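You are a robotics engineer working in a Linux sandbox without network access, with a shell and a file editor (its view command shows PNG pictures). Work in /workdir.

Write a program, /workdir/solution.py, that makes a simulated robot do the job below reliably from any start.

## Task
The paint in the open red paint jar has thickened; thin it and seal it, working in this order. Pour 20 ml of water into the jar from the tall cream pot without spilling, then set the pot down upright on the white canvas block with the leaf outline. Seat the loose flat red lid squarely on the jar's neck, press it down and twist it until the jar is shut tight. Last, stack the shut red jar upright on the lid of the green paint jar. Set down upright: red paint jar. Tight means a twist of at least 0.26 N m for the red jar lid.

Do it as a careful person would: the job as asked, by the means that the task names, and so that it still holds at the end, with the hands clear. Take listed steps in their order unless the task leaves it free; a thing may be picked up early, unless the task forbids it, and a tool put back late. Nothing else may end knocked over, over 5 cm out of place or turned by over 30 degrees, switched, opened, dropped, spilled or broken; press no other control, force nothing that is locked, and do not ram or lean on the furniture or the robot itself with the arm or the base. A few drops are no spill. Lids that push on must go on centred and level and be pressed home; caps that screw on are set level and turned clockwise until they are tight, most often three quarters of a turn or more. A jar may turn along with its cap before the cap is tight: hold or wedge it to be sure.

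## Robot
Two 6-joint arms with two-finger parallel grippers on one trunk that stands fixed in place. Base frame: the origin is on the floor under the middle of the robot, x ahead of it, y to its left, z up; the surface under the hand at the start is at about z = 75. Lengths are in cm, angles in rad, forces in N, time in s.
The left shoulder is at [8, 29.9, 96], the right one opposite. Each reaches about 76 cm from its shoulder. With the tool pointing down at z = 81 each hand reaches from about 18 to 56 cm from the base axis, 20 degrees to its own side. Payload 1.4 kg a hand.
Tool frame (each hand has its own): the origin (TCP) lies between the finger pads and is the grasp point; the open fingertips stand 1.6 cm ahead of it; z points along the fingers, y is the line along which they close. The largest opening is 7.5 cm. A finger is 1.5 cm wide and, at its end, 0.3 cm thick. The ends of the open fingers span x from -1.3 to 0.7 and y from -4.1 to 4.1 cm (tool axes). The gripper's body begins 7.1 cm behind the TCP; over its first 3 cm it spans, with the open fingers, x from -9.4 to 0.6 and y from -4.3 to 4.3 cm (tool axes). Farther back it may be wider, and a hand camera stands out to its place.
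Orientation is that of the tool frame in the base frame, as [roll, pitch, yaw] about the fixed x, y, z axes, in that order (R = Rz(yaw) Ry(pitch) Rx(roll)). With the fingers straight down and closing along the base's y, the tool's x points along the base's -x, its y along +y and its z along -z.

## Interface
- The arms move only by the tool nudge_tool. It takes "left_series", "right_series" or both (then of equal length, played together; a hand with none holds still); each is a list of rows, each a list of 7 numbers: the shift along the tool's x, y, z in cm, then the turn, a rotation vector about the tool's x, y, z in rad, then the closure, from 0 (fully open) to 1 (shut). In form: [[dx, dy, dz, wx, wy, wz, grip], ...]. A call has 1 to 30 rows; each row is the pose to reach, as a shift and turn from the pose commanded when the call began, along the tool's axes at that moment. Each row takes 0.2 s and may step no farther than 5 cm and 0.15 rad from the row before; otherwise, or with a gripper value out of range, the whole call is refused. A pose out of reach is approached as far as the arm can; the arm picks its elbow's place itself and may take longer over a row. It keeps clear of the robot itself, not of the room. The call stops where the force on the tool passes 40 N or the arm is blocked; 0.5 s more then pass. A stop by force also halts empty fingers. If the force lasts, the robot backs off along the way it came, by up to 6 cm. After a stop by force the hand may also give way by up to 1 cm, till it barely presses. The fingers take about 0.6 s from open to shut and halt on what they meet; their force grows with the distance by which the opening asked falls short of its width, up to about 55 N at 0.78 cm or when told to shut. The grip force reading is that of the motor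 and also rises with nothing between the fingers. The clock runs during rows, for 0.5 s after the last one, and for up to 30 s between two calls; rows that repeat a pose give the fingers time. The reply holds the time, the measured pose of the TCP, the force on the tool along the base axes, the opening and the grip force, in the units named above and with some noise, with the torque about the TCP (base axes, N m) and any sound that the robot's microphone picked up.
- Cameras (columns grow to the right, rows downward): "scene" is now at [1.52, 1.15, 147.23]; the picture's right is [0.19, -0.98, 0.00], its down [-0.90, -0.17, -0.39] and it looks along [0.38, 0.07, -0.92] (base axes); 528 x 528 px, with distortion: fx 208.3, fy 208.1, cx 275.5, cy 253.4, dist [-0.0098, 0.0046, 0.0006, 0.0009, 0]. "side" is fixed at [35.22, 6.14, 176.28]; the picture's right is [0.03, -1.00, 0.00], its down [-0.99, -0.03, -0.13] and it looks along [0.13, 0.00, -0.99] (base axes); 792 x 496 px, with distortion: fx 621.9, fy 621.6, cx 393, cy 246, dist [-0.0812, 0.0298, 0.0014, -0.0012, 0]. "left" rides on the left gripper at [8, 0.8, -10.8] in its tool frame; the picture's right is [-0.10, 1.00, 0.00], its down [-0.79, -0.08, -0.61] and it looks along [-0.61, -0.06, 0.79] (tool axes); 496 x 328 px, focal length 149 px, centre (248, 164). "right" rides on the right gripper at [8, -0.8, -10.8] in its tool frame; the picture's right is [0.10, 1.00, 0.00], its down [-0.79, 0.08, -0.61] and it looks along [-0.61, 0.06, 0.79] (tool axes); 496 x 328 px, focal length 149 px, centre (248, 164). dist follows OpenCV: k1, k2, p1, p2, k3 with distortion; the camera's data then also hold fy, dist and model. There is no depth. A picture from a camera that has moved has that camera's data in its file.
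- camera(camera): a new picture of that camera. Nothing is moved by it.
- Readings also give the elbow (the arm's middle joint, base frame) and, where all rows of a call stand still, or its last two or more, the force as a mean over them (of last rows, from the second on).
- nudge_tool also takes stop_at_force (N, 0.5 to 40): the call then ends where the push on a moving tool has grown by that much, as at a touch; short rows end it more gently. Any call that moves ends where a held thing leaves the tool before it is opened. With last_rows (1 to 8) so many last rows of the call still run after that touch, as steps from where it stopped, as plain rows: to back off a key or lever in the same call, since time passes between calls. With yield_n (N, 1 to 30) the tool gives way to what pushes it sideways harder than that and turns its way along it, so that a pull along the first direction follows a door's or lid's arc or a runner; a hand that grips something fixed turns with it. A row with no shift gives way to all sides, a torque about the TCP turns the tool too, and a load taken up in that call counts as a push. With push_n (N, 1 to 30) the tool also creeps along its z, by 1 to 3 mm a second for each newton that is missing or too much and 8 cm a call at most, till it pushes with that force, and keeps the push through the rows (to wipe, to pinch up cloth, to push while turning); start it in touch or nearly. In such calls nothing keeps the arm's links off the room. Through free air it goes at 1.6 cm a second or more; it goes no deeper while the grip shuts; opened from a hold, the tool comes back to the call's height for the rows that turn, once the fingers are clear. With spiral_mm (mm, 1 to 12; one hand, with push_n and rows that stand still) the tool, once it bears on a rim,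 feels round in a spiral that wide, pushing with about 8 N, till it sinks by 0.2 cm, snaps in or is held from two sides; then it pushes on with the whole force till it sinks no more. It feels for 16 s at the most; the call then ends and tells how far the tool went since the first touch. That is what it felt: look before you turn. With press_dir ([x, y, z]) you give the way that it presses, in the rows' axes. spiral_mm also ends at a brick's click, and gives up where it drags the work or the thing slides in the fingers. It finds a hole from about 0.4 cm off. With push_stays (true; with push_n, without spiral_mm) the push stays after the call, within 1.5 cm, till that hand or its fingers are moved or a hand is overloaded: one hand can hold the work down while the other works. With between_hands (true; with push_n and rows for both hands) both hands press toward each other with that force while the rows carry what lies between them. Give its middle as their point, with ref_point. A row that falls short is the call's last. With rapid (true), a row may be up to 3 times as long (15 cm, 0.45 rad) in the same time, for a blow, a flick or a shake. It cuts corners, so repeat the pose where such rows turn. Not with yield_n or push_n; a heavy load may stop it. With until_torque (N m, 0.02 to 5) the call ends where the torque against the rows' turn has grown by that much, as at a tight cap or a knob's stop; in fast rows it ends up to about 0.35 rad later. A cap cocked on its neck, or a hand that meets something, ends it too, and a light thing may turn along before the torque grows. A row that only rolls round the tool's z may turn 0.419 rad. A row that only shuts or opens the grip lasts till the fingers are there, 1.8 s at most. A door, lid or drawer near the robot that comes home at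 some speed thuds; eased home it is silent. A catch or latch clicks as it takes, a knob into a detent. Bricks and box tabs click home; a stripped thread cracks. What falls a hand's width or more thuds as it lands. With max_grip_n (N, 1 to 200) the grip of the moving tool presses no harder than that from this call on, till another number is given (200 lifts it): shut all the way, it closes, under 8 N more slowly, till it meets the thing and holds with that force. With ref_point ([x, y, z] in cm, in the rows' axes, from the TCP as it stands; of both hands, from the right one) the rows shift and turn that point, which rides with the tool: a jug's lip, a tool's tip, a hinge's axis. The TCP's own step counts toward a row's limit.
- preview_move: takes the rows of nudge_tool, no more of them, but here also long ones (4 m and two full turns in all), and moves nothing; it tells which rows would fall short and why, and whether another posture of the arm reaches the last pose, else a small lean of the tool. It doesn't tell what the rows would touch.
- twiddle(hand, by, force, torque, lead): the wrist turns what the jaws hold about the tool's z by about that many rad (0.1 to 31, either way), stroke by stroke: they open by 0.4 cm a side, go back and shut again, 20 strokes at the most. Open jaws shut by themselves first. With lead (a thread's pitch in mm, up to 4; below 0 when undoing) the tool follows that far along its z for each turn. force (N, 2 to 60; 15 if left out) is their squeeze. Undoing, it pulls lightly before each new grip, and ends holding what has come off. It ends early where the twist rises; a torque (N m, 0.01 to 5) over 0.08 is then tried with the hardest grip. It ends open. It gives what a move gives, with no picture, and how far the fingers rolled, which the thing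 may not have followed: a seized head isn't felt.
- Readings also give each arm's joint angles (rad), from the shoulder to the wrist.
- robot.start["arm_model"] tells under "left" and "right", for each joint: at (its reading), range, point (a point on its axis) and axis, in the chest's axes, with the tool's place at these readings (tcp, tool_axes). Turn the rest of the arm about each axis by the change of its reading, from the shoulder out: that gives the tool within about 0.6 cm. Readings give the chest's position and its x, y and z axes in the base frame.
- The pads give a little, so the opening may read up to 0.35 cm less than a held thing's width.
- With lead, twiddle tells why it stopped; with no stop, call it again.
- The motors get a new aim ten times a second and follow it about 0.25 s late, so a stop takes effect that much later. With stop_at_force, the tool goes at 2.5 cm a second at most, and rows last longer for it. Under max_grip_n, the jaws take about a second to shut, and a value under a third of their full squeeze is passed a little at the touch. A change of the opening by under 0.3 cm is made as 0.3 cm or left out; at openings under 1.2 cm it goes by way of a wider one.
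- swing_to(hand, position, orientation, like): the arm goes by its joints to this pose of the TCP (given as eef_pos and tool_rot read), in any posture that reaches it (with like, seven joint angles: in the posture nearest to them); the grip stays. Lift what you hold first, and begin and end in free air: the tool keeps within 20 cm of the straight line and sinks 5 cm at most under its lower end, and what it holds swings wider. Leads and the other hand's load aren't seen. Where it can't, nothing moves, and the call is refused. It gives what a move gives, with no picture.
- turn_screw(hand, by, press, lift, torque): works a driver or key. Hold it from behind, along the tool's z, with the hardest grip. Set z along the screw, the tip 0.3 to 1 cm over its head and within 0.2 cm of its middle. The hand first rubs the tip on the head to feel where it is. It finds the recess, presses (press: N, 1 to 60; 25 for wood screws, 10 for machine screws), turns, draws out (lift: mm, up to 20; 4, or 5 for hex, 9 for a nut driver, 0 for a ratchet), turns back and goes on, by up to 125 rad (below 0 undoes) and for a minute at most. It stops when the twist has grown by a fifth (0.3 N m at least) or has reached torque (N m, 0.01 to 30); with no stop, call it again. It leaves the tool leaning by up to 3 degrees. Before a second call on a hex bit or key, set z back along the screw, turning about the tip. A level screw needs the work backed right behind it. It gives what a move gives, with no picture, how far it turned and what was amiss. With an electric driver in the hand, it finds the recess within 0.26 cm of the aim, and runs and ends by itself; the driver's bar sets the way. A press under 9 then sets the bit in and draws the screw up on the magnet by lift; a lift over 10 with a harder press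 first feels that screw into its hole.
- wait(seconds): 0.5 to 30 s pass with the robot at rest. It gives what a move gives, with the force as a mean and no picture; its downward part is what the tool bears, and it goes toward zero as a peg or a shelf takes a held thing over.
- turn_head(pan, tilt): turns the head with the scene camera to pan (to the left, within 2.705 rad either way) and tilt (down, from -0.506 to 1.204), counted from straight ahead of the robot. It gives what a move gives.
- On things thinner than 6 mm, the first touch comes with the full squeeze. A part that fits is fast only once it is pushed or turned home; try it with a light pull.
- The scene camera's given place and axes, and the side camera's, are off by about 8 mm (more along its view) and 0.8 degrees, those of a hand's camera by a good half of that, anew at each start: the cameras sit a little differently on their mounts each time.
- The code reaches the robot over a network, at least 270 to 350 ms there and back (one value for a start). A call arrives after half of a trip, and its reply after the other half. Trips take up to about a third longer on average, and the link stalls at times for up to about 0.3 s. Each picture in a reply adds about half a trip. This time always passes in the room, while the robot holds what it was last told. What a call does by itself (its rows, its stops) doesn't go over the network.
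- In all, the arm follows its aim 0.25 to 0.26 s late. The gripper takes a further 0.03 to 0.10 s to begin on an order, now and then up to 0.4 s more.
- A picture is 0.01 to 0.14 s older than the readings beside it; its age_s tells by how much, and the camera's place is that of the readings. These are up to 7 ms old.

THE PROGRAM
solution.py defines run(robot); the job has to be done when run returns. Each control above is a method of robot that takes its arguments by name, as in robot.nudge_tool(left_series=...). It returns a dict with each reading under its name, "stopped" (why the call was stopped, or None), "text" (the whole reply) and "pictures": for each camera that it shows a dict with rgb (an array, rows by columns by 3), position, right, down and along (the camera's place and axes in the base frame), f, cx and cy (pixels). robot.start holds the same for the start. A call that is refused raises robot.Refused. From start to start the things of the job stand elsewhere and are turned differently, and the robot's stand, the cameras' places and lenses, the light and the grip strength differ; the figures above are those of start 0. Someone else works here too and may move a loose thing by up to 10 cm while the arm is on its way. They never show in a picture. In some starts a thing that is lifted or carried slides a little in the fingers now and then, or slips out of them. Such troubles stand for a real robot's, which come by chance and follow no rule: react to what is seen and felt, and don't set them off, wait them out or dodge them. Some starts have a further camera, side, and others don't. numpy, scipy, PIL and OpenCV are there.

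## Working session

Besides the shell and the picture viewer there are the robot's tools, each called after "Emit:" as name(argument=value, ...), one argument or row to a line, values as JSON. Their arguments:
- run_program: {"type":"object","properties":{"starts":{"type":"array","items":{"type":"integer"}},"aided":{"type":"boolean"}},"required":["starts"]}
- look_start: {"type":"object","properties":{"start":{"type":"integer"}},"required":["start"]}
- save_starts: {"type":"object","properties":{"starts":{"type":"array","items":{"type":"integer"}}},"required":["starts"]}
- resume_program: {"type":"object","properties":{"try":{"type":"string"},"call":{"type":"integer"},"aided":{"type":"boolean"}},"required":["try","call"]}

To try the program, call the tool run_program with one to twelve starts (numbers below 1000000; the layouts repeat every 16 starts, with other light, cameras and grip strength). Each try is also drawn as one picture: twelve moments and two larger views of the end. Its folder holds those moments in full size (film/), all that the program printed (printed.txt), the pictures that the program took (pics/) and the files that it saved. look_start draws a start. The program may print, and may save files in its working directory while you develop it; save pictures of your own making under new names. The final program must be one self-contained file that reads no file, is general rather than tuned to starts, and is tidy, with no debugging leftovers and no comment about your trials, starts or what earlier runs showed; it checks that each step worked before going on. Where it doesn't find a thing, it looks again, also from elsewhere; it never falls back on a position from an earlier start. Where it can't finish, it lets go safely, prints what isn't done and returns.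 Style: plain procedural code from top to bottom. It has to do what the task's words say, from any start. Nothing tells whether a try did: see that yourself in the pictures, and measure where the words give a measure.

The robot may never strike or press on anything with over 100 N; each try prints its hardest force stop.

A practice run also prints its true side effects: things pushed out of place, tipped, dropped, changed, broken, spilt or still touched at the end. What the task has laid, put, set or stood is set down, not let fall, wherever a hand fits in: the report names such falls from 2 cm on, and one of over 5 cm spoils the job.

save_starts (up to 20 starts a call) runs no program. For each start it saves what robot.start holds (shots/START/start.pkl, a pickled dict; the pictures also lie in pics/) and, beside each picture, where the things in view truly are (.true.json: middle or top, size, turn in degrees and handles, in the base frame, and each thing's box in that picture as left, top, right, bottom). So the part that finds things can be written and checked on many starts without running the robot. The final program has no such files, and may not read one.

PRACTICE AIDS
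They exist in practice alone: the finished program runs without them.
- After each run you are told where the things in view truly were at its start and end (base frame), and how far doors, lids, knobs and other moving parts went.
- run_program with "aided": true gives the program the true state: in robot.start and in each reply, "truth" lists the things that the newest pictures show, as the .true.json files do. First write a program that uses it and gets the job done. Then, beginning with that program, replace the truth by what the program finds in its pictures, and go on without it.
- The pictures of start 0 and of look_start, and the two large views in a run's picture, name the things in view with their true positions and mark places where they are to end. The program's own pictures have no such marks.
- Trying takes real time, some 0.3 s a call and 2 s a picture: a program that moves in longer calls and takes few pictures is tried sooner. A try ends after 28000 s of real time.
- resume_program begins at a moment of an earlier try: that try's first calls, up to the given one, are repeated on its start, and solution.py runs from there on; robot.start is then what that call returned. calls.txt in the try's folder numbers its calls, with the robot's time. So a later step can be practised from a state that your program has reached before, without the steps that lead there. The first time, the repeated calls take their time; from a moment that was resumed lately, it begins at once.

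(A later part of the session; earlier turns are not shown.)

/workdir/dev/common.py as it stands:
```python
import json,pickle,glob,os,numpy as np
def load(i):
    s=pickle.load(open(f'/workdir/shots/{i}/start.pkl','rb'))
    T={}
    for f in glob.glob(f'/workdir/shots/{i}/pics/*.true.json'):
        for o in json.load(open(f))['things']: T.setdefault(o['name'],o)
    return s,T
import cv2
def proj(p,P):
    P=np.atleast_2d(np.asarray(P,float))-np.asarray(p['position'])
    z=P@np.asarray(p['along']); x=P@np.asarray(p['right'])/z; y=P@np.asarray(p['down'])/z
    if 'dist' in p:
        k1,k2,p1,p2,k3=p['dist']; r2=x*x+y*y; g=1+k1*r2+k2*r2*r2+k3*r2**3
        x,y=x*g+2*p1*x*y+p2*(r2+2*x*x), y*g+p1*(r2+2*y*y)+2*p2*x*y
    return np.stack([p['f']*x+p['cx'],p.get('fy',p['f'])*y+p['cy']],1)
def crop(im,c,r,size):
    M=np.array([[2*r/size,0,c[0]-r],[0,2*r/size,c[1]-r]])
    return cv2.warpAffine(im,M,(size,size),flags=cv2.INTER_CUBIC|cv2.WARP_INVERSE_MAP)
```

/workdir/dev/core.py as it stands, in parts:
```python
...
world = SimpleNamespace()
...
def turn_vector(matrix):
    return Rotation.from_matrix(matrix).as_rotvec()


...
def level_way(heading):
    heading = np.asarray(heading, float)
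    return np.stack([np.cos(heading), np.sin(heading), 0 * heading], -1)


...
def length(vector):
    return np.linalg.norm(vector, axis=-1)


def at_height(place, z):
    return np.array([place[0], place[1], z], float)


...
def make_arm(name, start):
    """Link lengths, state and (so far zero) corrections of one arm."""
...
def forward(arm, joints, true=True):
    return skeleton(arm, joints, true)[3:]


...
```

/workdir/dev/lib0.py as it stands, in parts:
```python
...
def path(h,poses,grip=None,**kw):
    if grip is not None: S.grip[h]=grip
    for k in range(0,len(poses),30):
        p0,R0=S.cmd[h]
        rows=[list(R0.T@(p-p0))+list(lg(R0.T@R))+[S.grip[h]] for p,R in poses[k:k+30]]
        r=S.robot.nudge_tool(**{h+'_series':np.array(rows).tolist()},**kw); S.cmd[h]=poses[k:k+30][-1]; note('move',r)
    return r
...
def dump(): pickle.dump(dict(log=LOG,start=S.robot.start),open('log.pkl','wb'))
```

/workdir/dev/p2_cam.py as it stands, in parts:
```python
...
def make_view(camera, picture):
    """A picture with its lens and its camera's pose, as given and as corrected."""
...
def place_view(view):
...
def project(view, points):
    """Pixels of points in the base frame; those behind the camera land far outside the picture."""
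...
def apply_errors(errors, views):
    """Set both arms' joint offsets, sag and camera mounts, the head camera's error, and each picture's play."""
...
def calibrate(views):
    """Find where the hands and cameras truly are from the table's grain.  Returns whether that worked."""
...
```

View /workdir/dev/m.png

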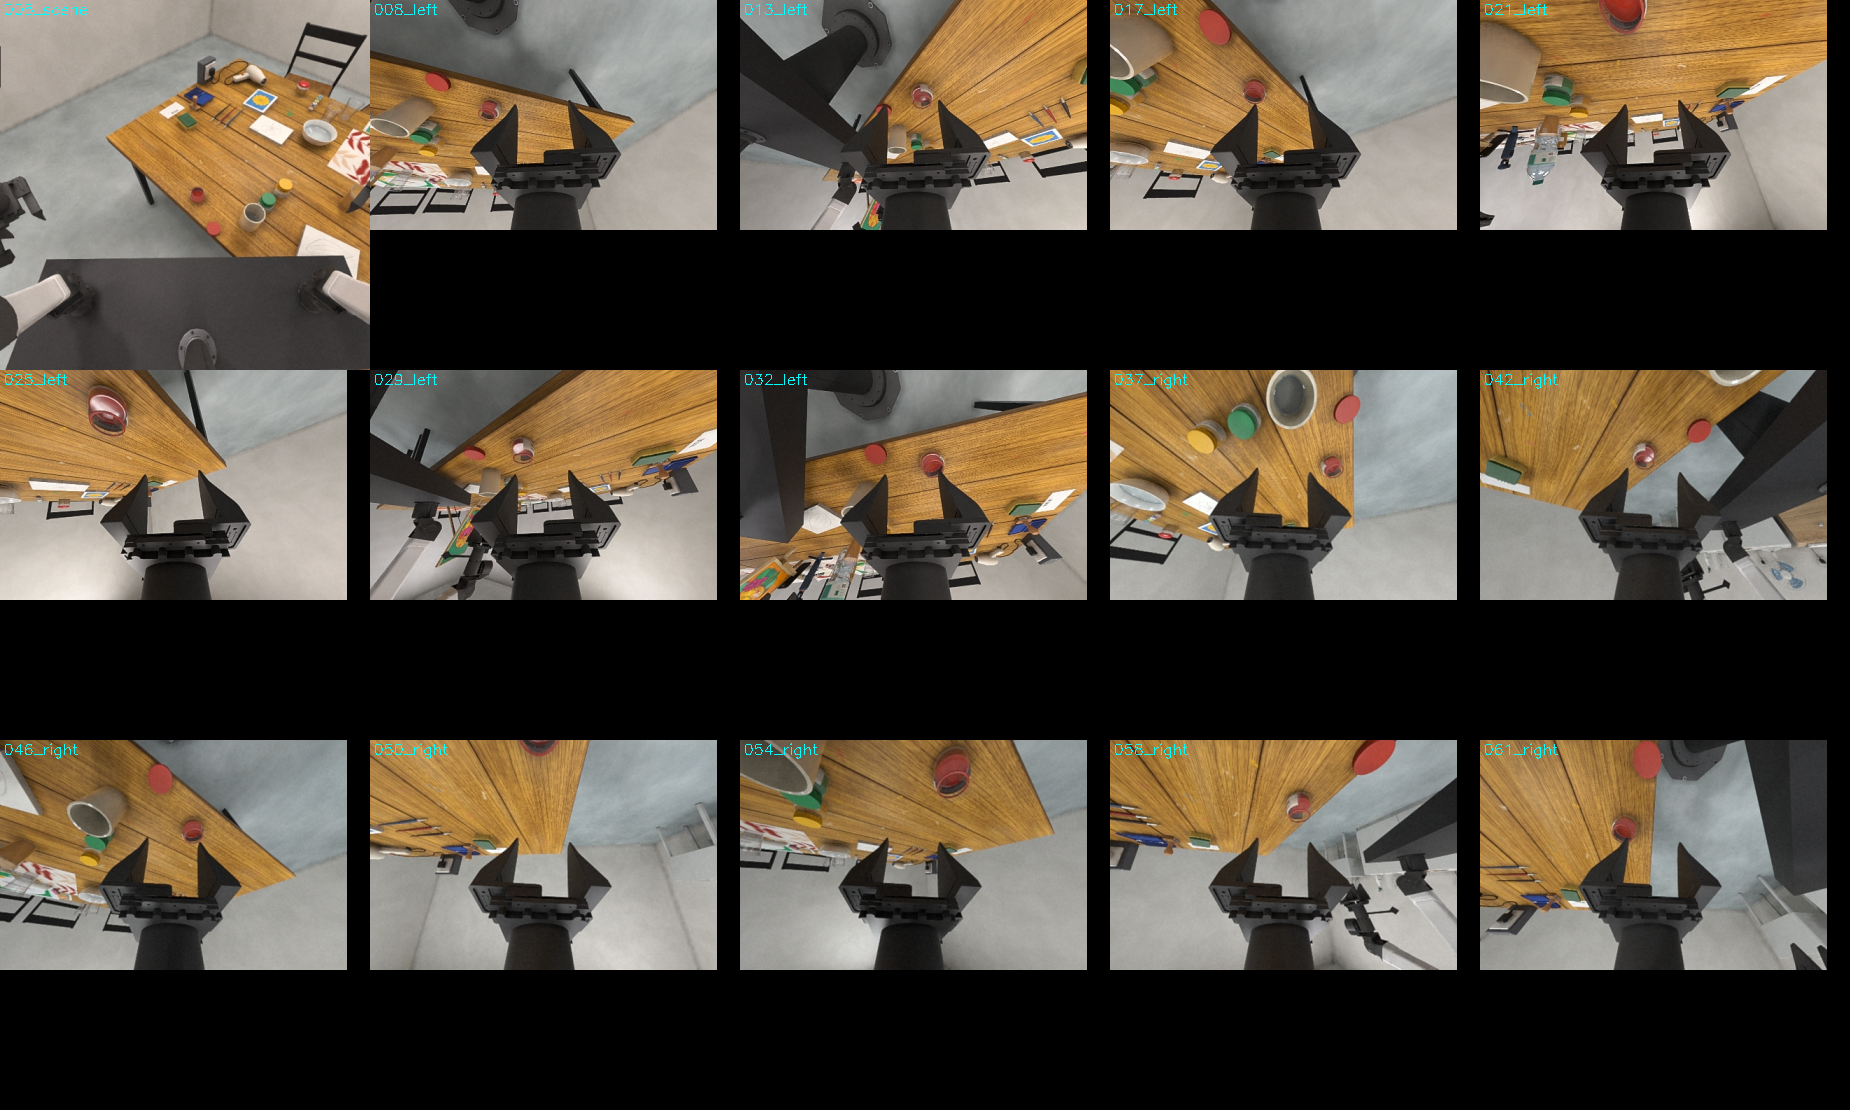

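```bash
cd /workdir/dev
cat > off.py <<'E'
# offline helpers
import core,pickle,os,numpy as np,cv2
from core import *
from common import crop
np.set_printoptions(precision=2,suppress=True,linewidth=200)
def setup(run,ncal=15,cache=True):
    D=pickle.load(open(f'/workdir/runs/{run}/log.pkl','rb'))
    world.head_error=np.zeros(6); world.left,world.right=world.arms=[make_arm(n,D['start']) for n in('left','right')]
    V=[]; T={o['name']:o for o in D['start'].get('truth',[])}
    for k,e in enumerate(D['log']):
        if e['name']=='camera':
            v=make_view(e['kw']['camera'],e['reply']['pictures'][e['kw']['camera']]); v.call=k+1
            T=dict(T); T.update({o['name']:o for o in e['reply'].get('truth',[])}); v.truth=T; V.append(v)
    f=f'/workdir/dev/cache/{run}.pkl'; os.makedirs('/workdir/dev/cache',exist_ok=True)
    if cache and os.path.exists(f): apply_errors(pickle.load(open(f,'rb')),[])
    else:
        calibrate(V[:ncal])
        pickle.dump(np.r_[np.concatenate([np.r_[a.offsets,a.sag,a.mount[0]-a.read_mount[0],turn_vector(a.mount[1]@a.read_mount[1].T)] for a in world.arms]),world.head_error],open(f,'wb'))
    for v in V: place_view(v)
    return D,V,T
def save(rows,name='m.png'):
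    rows=[np.hstack(r) for r in rows]; w=max(r.shape[1] for r in rows)
    cv2.imwrite('/workdir/dev/'+name,np.vstack([cv2.copyMakeBorder(r,0,0,0,w-r.shape[1],0) for r in rows])[:,:,::-1])
def zoom(v,P,r,size,pts=(),im=None):
    c=project(v,np.asarray(P,float)) if len(P)==3 else np.array(P); out=crop(v.rgb if im is None else im,c,r,size)
    for Q,col in pts:
        for u in project(v,np.asarray(Q,float)).reshape(-1,2): cv2.circle(out,tuple(np.round((u-c+r)*size/(2*r)).astype(int).tolist()),1,col,-1)
    return out
def circ(c,r,z,n=40): return at_height(c,z)+r*level_way(np.arange(n)*2*np.pi/n)
E
cat > t3.py <<'E'
from off import *
rows=[];rows2=[]
for run in ['007_start0','007_start1','007_start5','007_start6']:
    D,V,T=setup(run); row=[]; row2=[]
    for a in world.arms:
        vs=[v for v in V if v.arm is a]; mx=np.max([v.rgb for v in vs],0); v=vs[0]; p,R=forward(a,v.joints)
        pts=[(p+np.array([[.65,s*y,z] for z in(1.6,0,-2) for y in(3.75,) for s in(1,-1)])@R.T,(255,0,0)),(p+np.array([[x,s*3.75,1.6] for x in(-.85,) for s in(1,-1)])@R.T,(0,0,255))]
        for s in(1,-1): row.append(zoom(v,p+R@[.65,s*3.75,.8],20,200,pts,mx))
        for n,r,z in(('red jar lid',2.55,76.4),('red paint jar',2.4,79.7),('brush pot',3.5,85),('green paint jar',2.55,81.3)):
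            c=at_height(T[n]['centre'],z); ok=[v for v in vs if 30<project(v,c)[0]<466 and 25<project(v,c)[1]<140] or vs
            v=min(ok,key=lambda v:length(v.position-c)/(v.position[2]-z)**.7); u=project(v,circ(c,r,z))
            row2.append(zoom(v,c,np.ptp(u,axis=0).max()*.7,200,[(circ(c,r,z),(0,0,255))]))
    rows.append(row); rows2.append(row2)
save([rows[0]+rows[1],rows[2]+rows[3]]+rows2)
E
python3 t3.py
```

```text
calibration: 105 pairs of pictures agree within 0.52 px [14, 14, 14, 14, 14, 14, 14, 14, 14, 14, 14, 14, 14, 14, 14]
calibration: 105 pairs of pictures agree within 0.52 px [14, 14, 14, 14, 14, 14, 14, 14, 14, 14, 14, 14, 14, 14, 14]
calibration: 103 pairs of pictures agree within 0.45 px [14, 14, 14, 14, 13, 14, 14, 14, 14, 14, 14, 14, 13, 13, 13]
calibration: 105 pairs of pictures agree within 0.49 px [14, 14, 14, 14, 14, 14, 14, 14, 14, 14, 14, 14, 14, 14, 14]
```

View /workdir/dev/m.png

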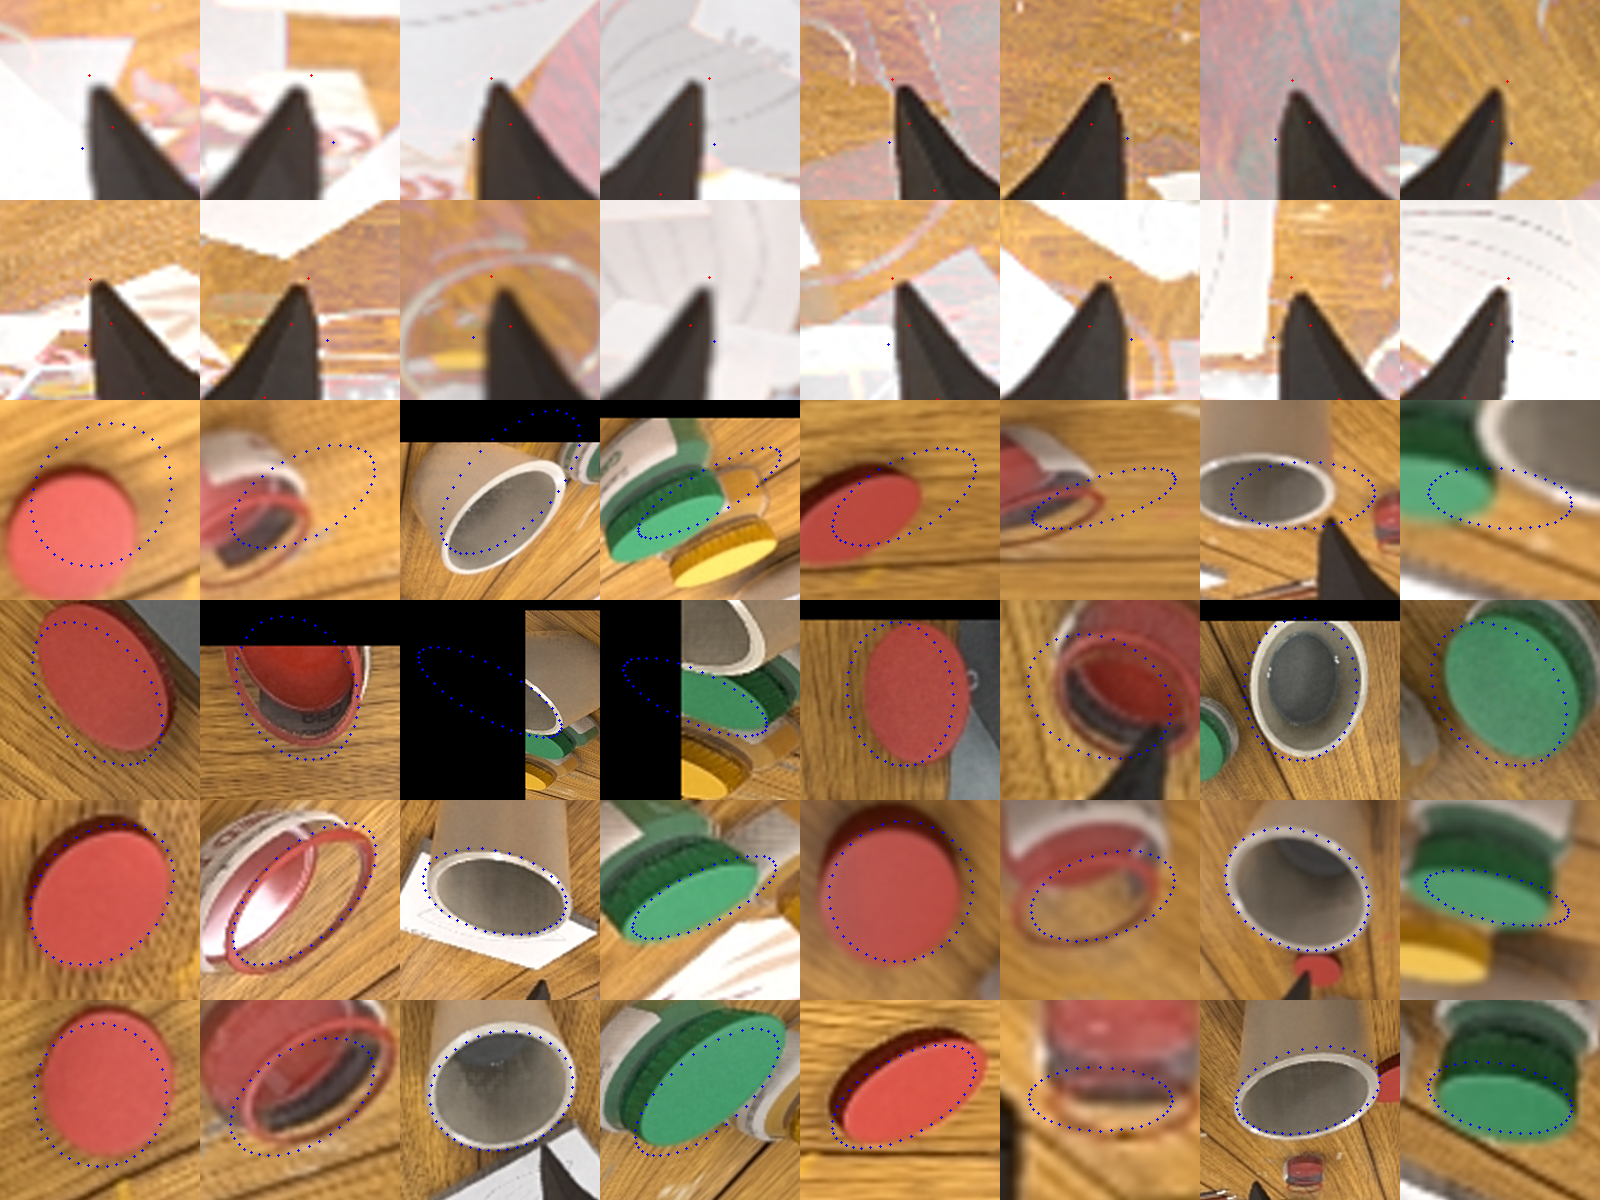

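```bash
cd /workdir/dev; ls; cat p1_arm.py
```

```text
M_005_start0.pkl
M_005_start5.pkl
M_005_start6.pkl
P_005_start0.pkl
P_005_start5.pkl
P_005_start6.pkl
a1.py
ba.py
ba2.py
ba3.py
build.sh
cache
common.py
core.py
devwrap.py
e1.py
e2.py
e3.py
e4.py
e5.py
g_005_start0.png
g_005_start5.png
g_005_start6.png
kin.py
lib0.py
m.png
m2.png
m_side.png
mont.py
o1.py
o2.py
o_005_start0.txt
o_005_start5.txt
o_005_start6.txt
off.py
p1_arm.py
p2_cam.py
t1.py
t2.py
t3.py
"""Thin the red paint with 20 ml of water, seal the jar and stack it on the green jar.

Lengths are in cm, angles in rad, volumes in ml.  A pose is a position and a rotation
matrix in the base frame.
"""
from types import SimpleNamespace

import cv2
import numpy as np
from scipy import ndimage
from scipy.optimize import least_squares
from scipy.spatial.distance import cdist
from scipy.spatial.transform import Rotation

TABLE = 75.0
UP = np.array([0.0, 0.0, 1.0])
JOINTS = [0, 1, 3, 4, 5, 6]                 # the readings hold an unused third joint
FRICTION_LAG = np.array([0.004, 0.013, 0.009, 0.008, 0.0065, 0.005])
FULL_OPENING = 7.5

world = SimpleNamespace()


# ---------------------------------------------------------------- geometry

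def turn(vector):
    return Rotation.from_rotvec(vector).as_matrix()


def turn_vector(matrix):
    return Rotation.from_matrix(matrix).as_rotvec()


def about(axis, angle):
    """Rotation matrices about the x, y or z axis (0, 1, 2), for one angle or many."""
    angle = np.asarray(angle, float)
    i, j = (axis + 1) % 3, (axis + 2) % 3
    matrix = np.zeros(angle.shape + (3, 3))
    matrix[..., axis, axis] = 1
    matrix[..., i, i] = matrix[..., j, j] = np.cos(angle)
    matrix[..., j, i] = np.sin(angle)
    matrix[..., i, j] = -np.sin(angle)
    return matrix


def tool_axes(heading, pitch):
    """The tool pointing to `heading`, `pitch` below the level, with the jaws closing level."""
    return about(2, heading) @ about(1, np.pi / 2 + np.asarray(pitch))


def level_way(heading):
    heading = np.asarray(heading, float)
    return np.stack([np.cos(heading), np.sin(heading), 0 * heading], -1)


def heading_of(vector):
    return np.arctan2(vector[..., 1], vector[..., 0])


def wrapped(angle):
    return (angle + np.pi) % (2 * np.pi) - np.pi


def length(vector):
    return np.linalg.norm(vector, axis=-1)


def at_height(place, z):
    return np.array([place[0], place[1], z], float)


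# ---------------------------------------------------------------- the arms

def make_arm(name, start):
    """Link lengths, state and (so far zero) corrections of one arm."""
    model = start["arm_model"][name]
    points, at = np.array(model["point"]), np.array(model["at"])
    axes, tcp = np.array(model["tool_axes"]).T, np.array(model["tcp"])
    wrist = points[6] + axes[:, 2] * ((points[5] - points[6]) @ axes[:, 2])
    forearm = points[4] - points[3]
    sign = model["axis"][0][2]
    arm = SimpleNamespace(
        name=name, sign=sign, limits=np.array(model["range"])[JOINTS].T,
        base=at_height(points[0], 0) + start["chest position"], shoulder=length((points[1] - points[0])[:2]),
        upper=length(points[3] - points[1]), fore=length(forearm), link=length(wrist - points[4]),
        bend=at[1] + at[3] - np.arctan2(forearm @ level_way(sign * at[0]), forearm[2]),
        tip=axes.T @ (tcp - wrist), offsets=np.zeros(6), sag=0.0, lag=np.zeros(6), closure=0.0, load=None)
    read_arm(arm, start)
    picture = start["pictures"][name]
    position, axes = forward(arm, arm.joints, true=False)
    arm.read_mount = arm.mount = (axes.T @ (picture["position"] - position), axes.T @ camera_axes(picture))
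    return arm


def read_arm(arm, reply):
    axes = Rotation.from_euler("xyz", reply[arm.name + "_tool_rot"]).as_matrix()
    arm.joints = inverse(arm, np.array(reply[arm.name + "_eef_pos"]), axes, true=False)[0]
    arm.opening = reply[arm.name + "_gripper_width"]
    arm.force = np.array(reply[arm.name + "_ft_force"])
    arm.torque = np.array(reply[arm.name + "_ft_torque"])


def skeleton(arm, joints, true=True):
    """Elbow, forearm's end, wrist, TCP and tool axes for joint readings (one set or many)."""
    q = np.moveaxis(joints + arm.offsets * true, -1, 0)
    out = level_way(arm.sign * q[0])
    elbow, forearm_end, wrist = [
        size * (np.sin(angle)[..., None] * out + np.cos(angle)[..., None] * UP)
        for size, angle in ((arm.upper, q[1]), (arm.fore, q[1] + q[2] - arm.bend), (arm.link, q[1] + q[2] + q[3]))]
    elbow = elbow + arm.base + arm.shoulder * out + arm.sag * true * UP
    forearm_end = forearm_end + elbow
    wrist = wrist + forearm_end
    axes = (about(2, arm.sign * q[0]) @ about(1, q[1] + q[2] + q[3])
            @ about(0, arm.sign * (q[4] - np.pi / 2)) @ about(2, arm.sign * q[5]))
    return elbow, forearm_end, wrist, wrist + axes @ arm.tip, axes


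def forward(arm, joints, true=True):
    return skeleton(arm, joints, true)[3:]


def pose_of(arm):
    return forward(arm, arm.joints)


def inverse(arm, position, axes, true=True):
    """Joint readings for poses (one or many), and how far (rad) they stay from the joints' ends."""
    wrist = position - axes @ arm.tip - arm.base - arm.sag * true * UP
    yaw = heading_of(wrist)
    local = about(2, -yaw) @ axes
    pitch = np.arctan2(local[..., 0, 2], local[..., 2, 2]) % (2 * np.pi)
    out = length(wrist[..., :2]) - arm.shoulder - arm.link * np.sin(pitch)
    up = wrist[..., 2] - arm.link * np.cos(pitch)
    cosine = (out ** 2 + up ** 2 - arm.upper ** 2 - arm.fore ** 2) / (2 * arm.upper * arm.fore)
    fold = np.arccos(np.clip(cosine, -1, 1))
    lean = np.arctan2(out, up) - np.arctan2(arm.fore * np.sin(fold), arm.upper + arm.fore * np.cos(fold))
    joints = np.stack([arm.sign * yaw, lean, fold + arm.bend, pitch - lean - fold - arm.bend,
                       np.pi / 2 - arm.sign * np.arcsin(np.clip(local[..., 1, 2], -1, 1)),
                       arm.sign * np.arctan2(local[..., 1, 0], local[..., 1, 1])], -1) - arm.offsets * true
    room = np.minimum(joints - arm.limits[0], arm.limits[1] - joints).min(-1)
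    return joints, np.minimum(room, np.where(cosine < 1, fold - 0.15, -1))


# ---------------------------------------------------------------- moving

def note(reply):
    for arm in world.arms:
        read_arm(arm, reply)
    return reply


def pause(seconds=0.5):
    return note(world.robot.wait(seconds=seconds))


def follow(arm, path, **options):
    """Run through joint readings, one a row, leading each joint by its friction lag.

    Returns why the arm was stopped, or None.
    """
    path = np.atleast_2d(path)
    for first in range(0, len(path), 30):
        position, axes = forward(arm, arm.joints + arm.lag, true=False)
        before, lag, rows = arm.joints, arm.lag, []
        for joints in path[first:first + 30]:
            lag = np.clip(lag + 4 * (joints - before), -FRICTION_LAG, FRICTION_LAG)
            before = joints
            aim = np.clip(joints + lag, *arm.limits)
            there, turned = forward(arm, aim, true=False)
            rows.append([*(axes.T @ (there - position)), *turn_vector(axes.T @ turned), arm.closure])
        reply = note(world.robot.nudge_tool(**{arm.name + "_series": np.array(rows).tolist()}, **options))
        if reply["stopped"]:
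            arm.lag = np.zeros(6)
            return reply["stopped"]
        arm.lag = np.clip(aim - arm.joints, -1.5 * FRICTION_LAG, 1.5 * FRICTION_LAG)
    return None


def timed(arm, path, speed):
    """Resample a joint path into rows of about `speed` cm a second, easing in and out."""
    position, axes = forward(arm, path, true=False)
    swing = length(turn_vector(axes[1:] @ axes[:-1].transpose(0, 2, 1)))
    steps = np.maximum(length(np.diff(position, axis=0)), 30 * swing) + 1e-6
    way = np.r_[0, np.cumsum(steps)]
    count = int(np.ceil(way[-1] / (0.2 * speed)))
    paces = np.ones(1) if count == 1 else np.minimum(np.minimum(np.arange(1, count + 3), np.arange(count + 2, 0, -1)), 3)
    marks = way[-1] * np.cumsum(paces) / paces.sum()
    return np.stack([np.interp(marks, way, column) for column in path.T], -1)


def straight(arm, begin, end, count=12):
    """Joint path along a straight line between two poses, and its least room to the joints' ends."""
    part = np.linspace(0, 1, count)[:, None]
    axes = turn(part * turn_vector(end[1] @ begin[1].T)) @ begin[1]
    path, room = inverse(arm, begin[0] + part * (end[0] - begin[0]), axes)
    return path, room[1:].min()


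def glide(arm, position, axes, speed=8.0, **options):
    """Move the TCP in a straight line.  Returns why it was stopped, or None."""
    path, room = straight(arm, pose_of(arm), (position, axes))
    if room < -0.03:
        raise RuntimeError(f"the {arm.name} hand can't reach {np.round(position, 1)}")
    return follow(arm, timed(arm, path, speed), **options)


def settle(arm, position, axes, within=0.15, tries=5):
    """Creep onto a pose against the joints' friction."""
    for _ in range(tries):
        here, turned = pose_of(arm)
        if length(here - position) < within and length(turn_vector(turned @ axes.T)) < 0.08 * within:
            break
        stopped = glide(arm, position, axes, speed=5.0)
        if stopped:
            return stopped
    return None


def set_jaws(arm, opening, force=200, rows=1):
    arm.closure = float(np.clip(1 - opening / FULL_OPENING, 0, 1))
    series = [[0, 0, 0, 0, 0, 0, arm.closure]] * rows
    note(world.robot.nudge_tool(**{arm.name + "_series": series}, max_grip_n=force))
```

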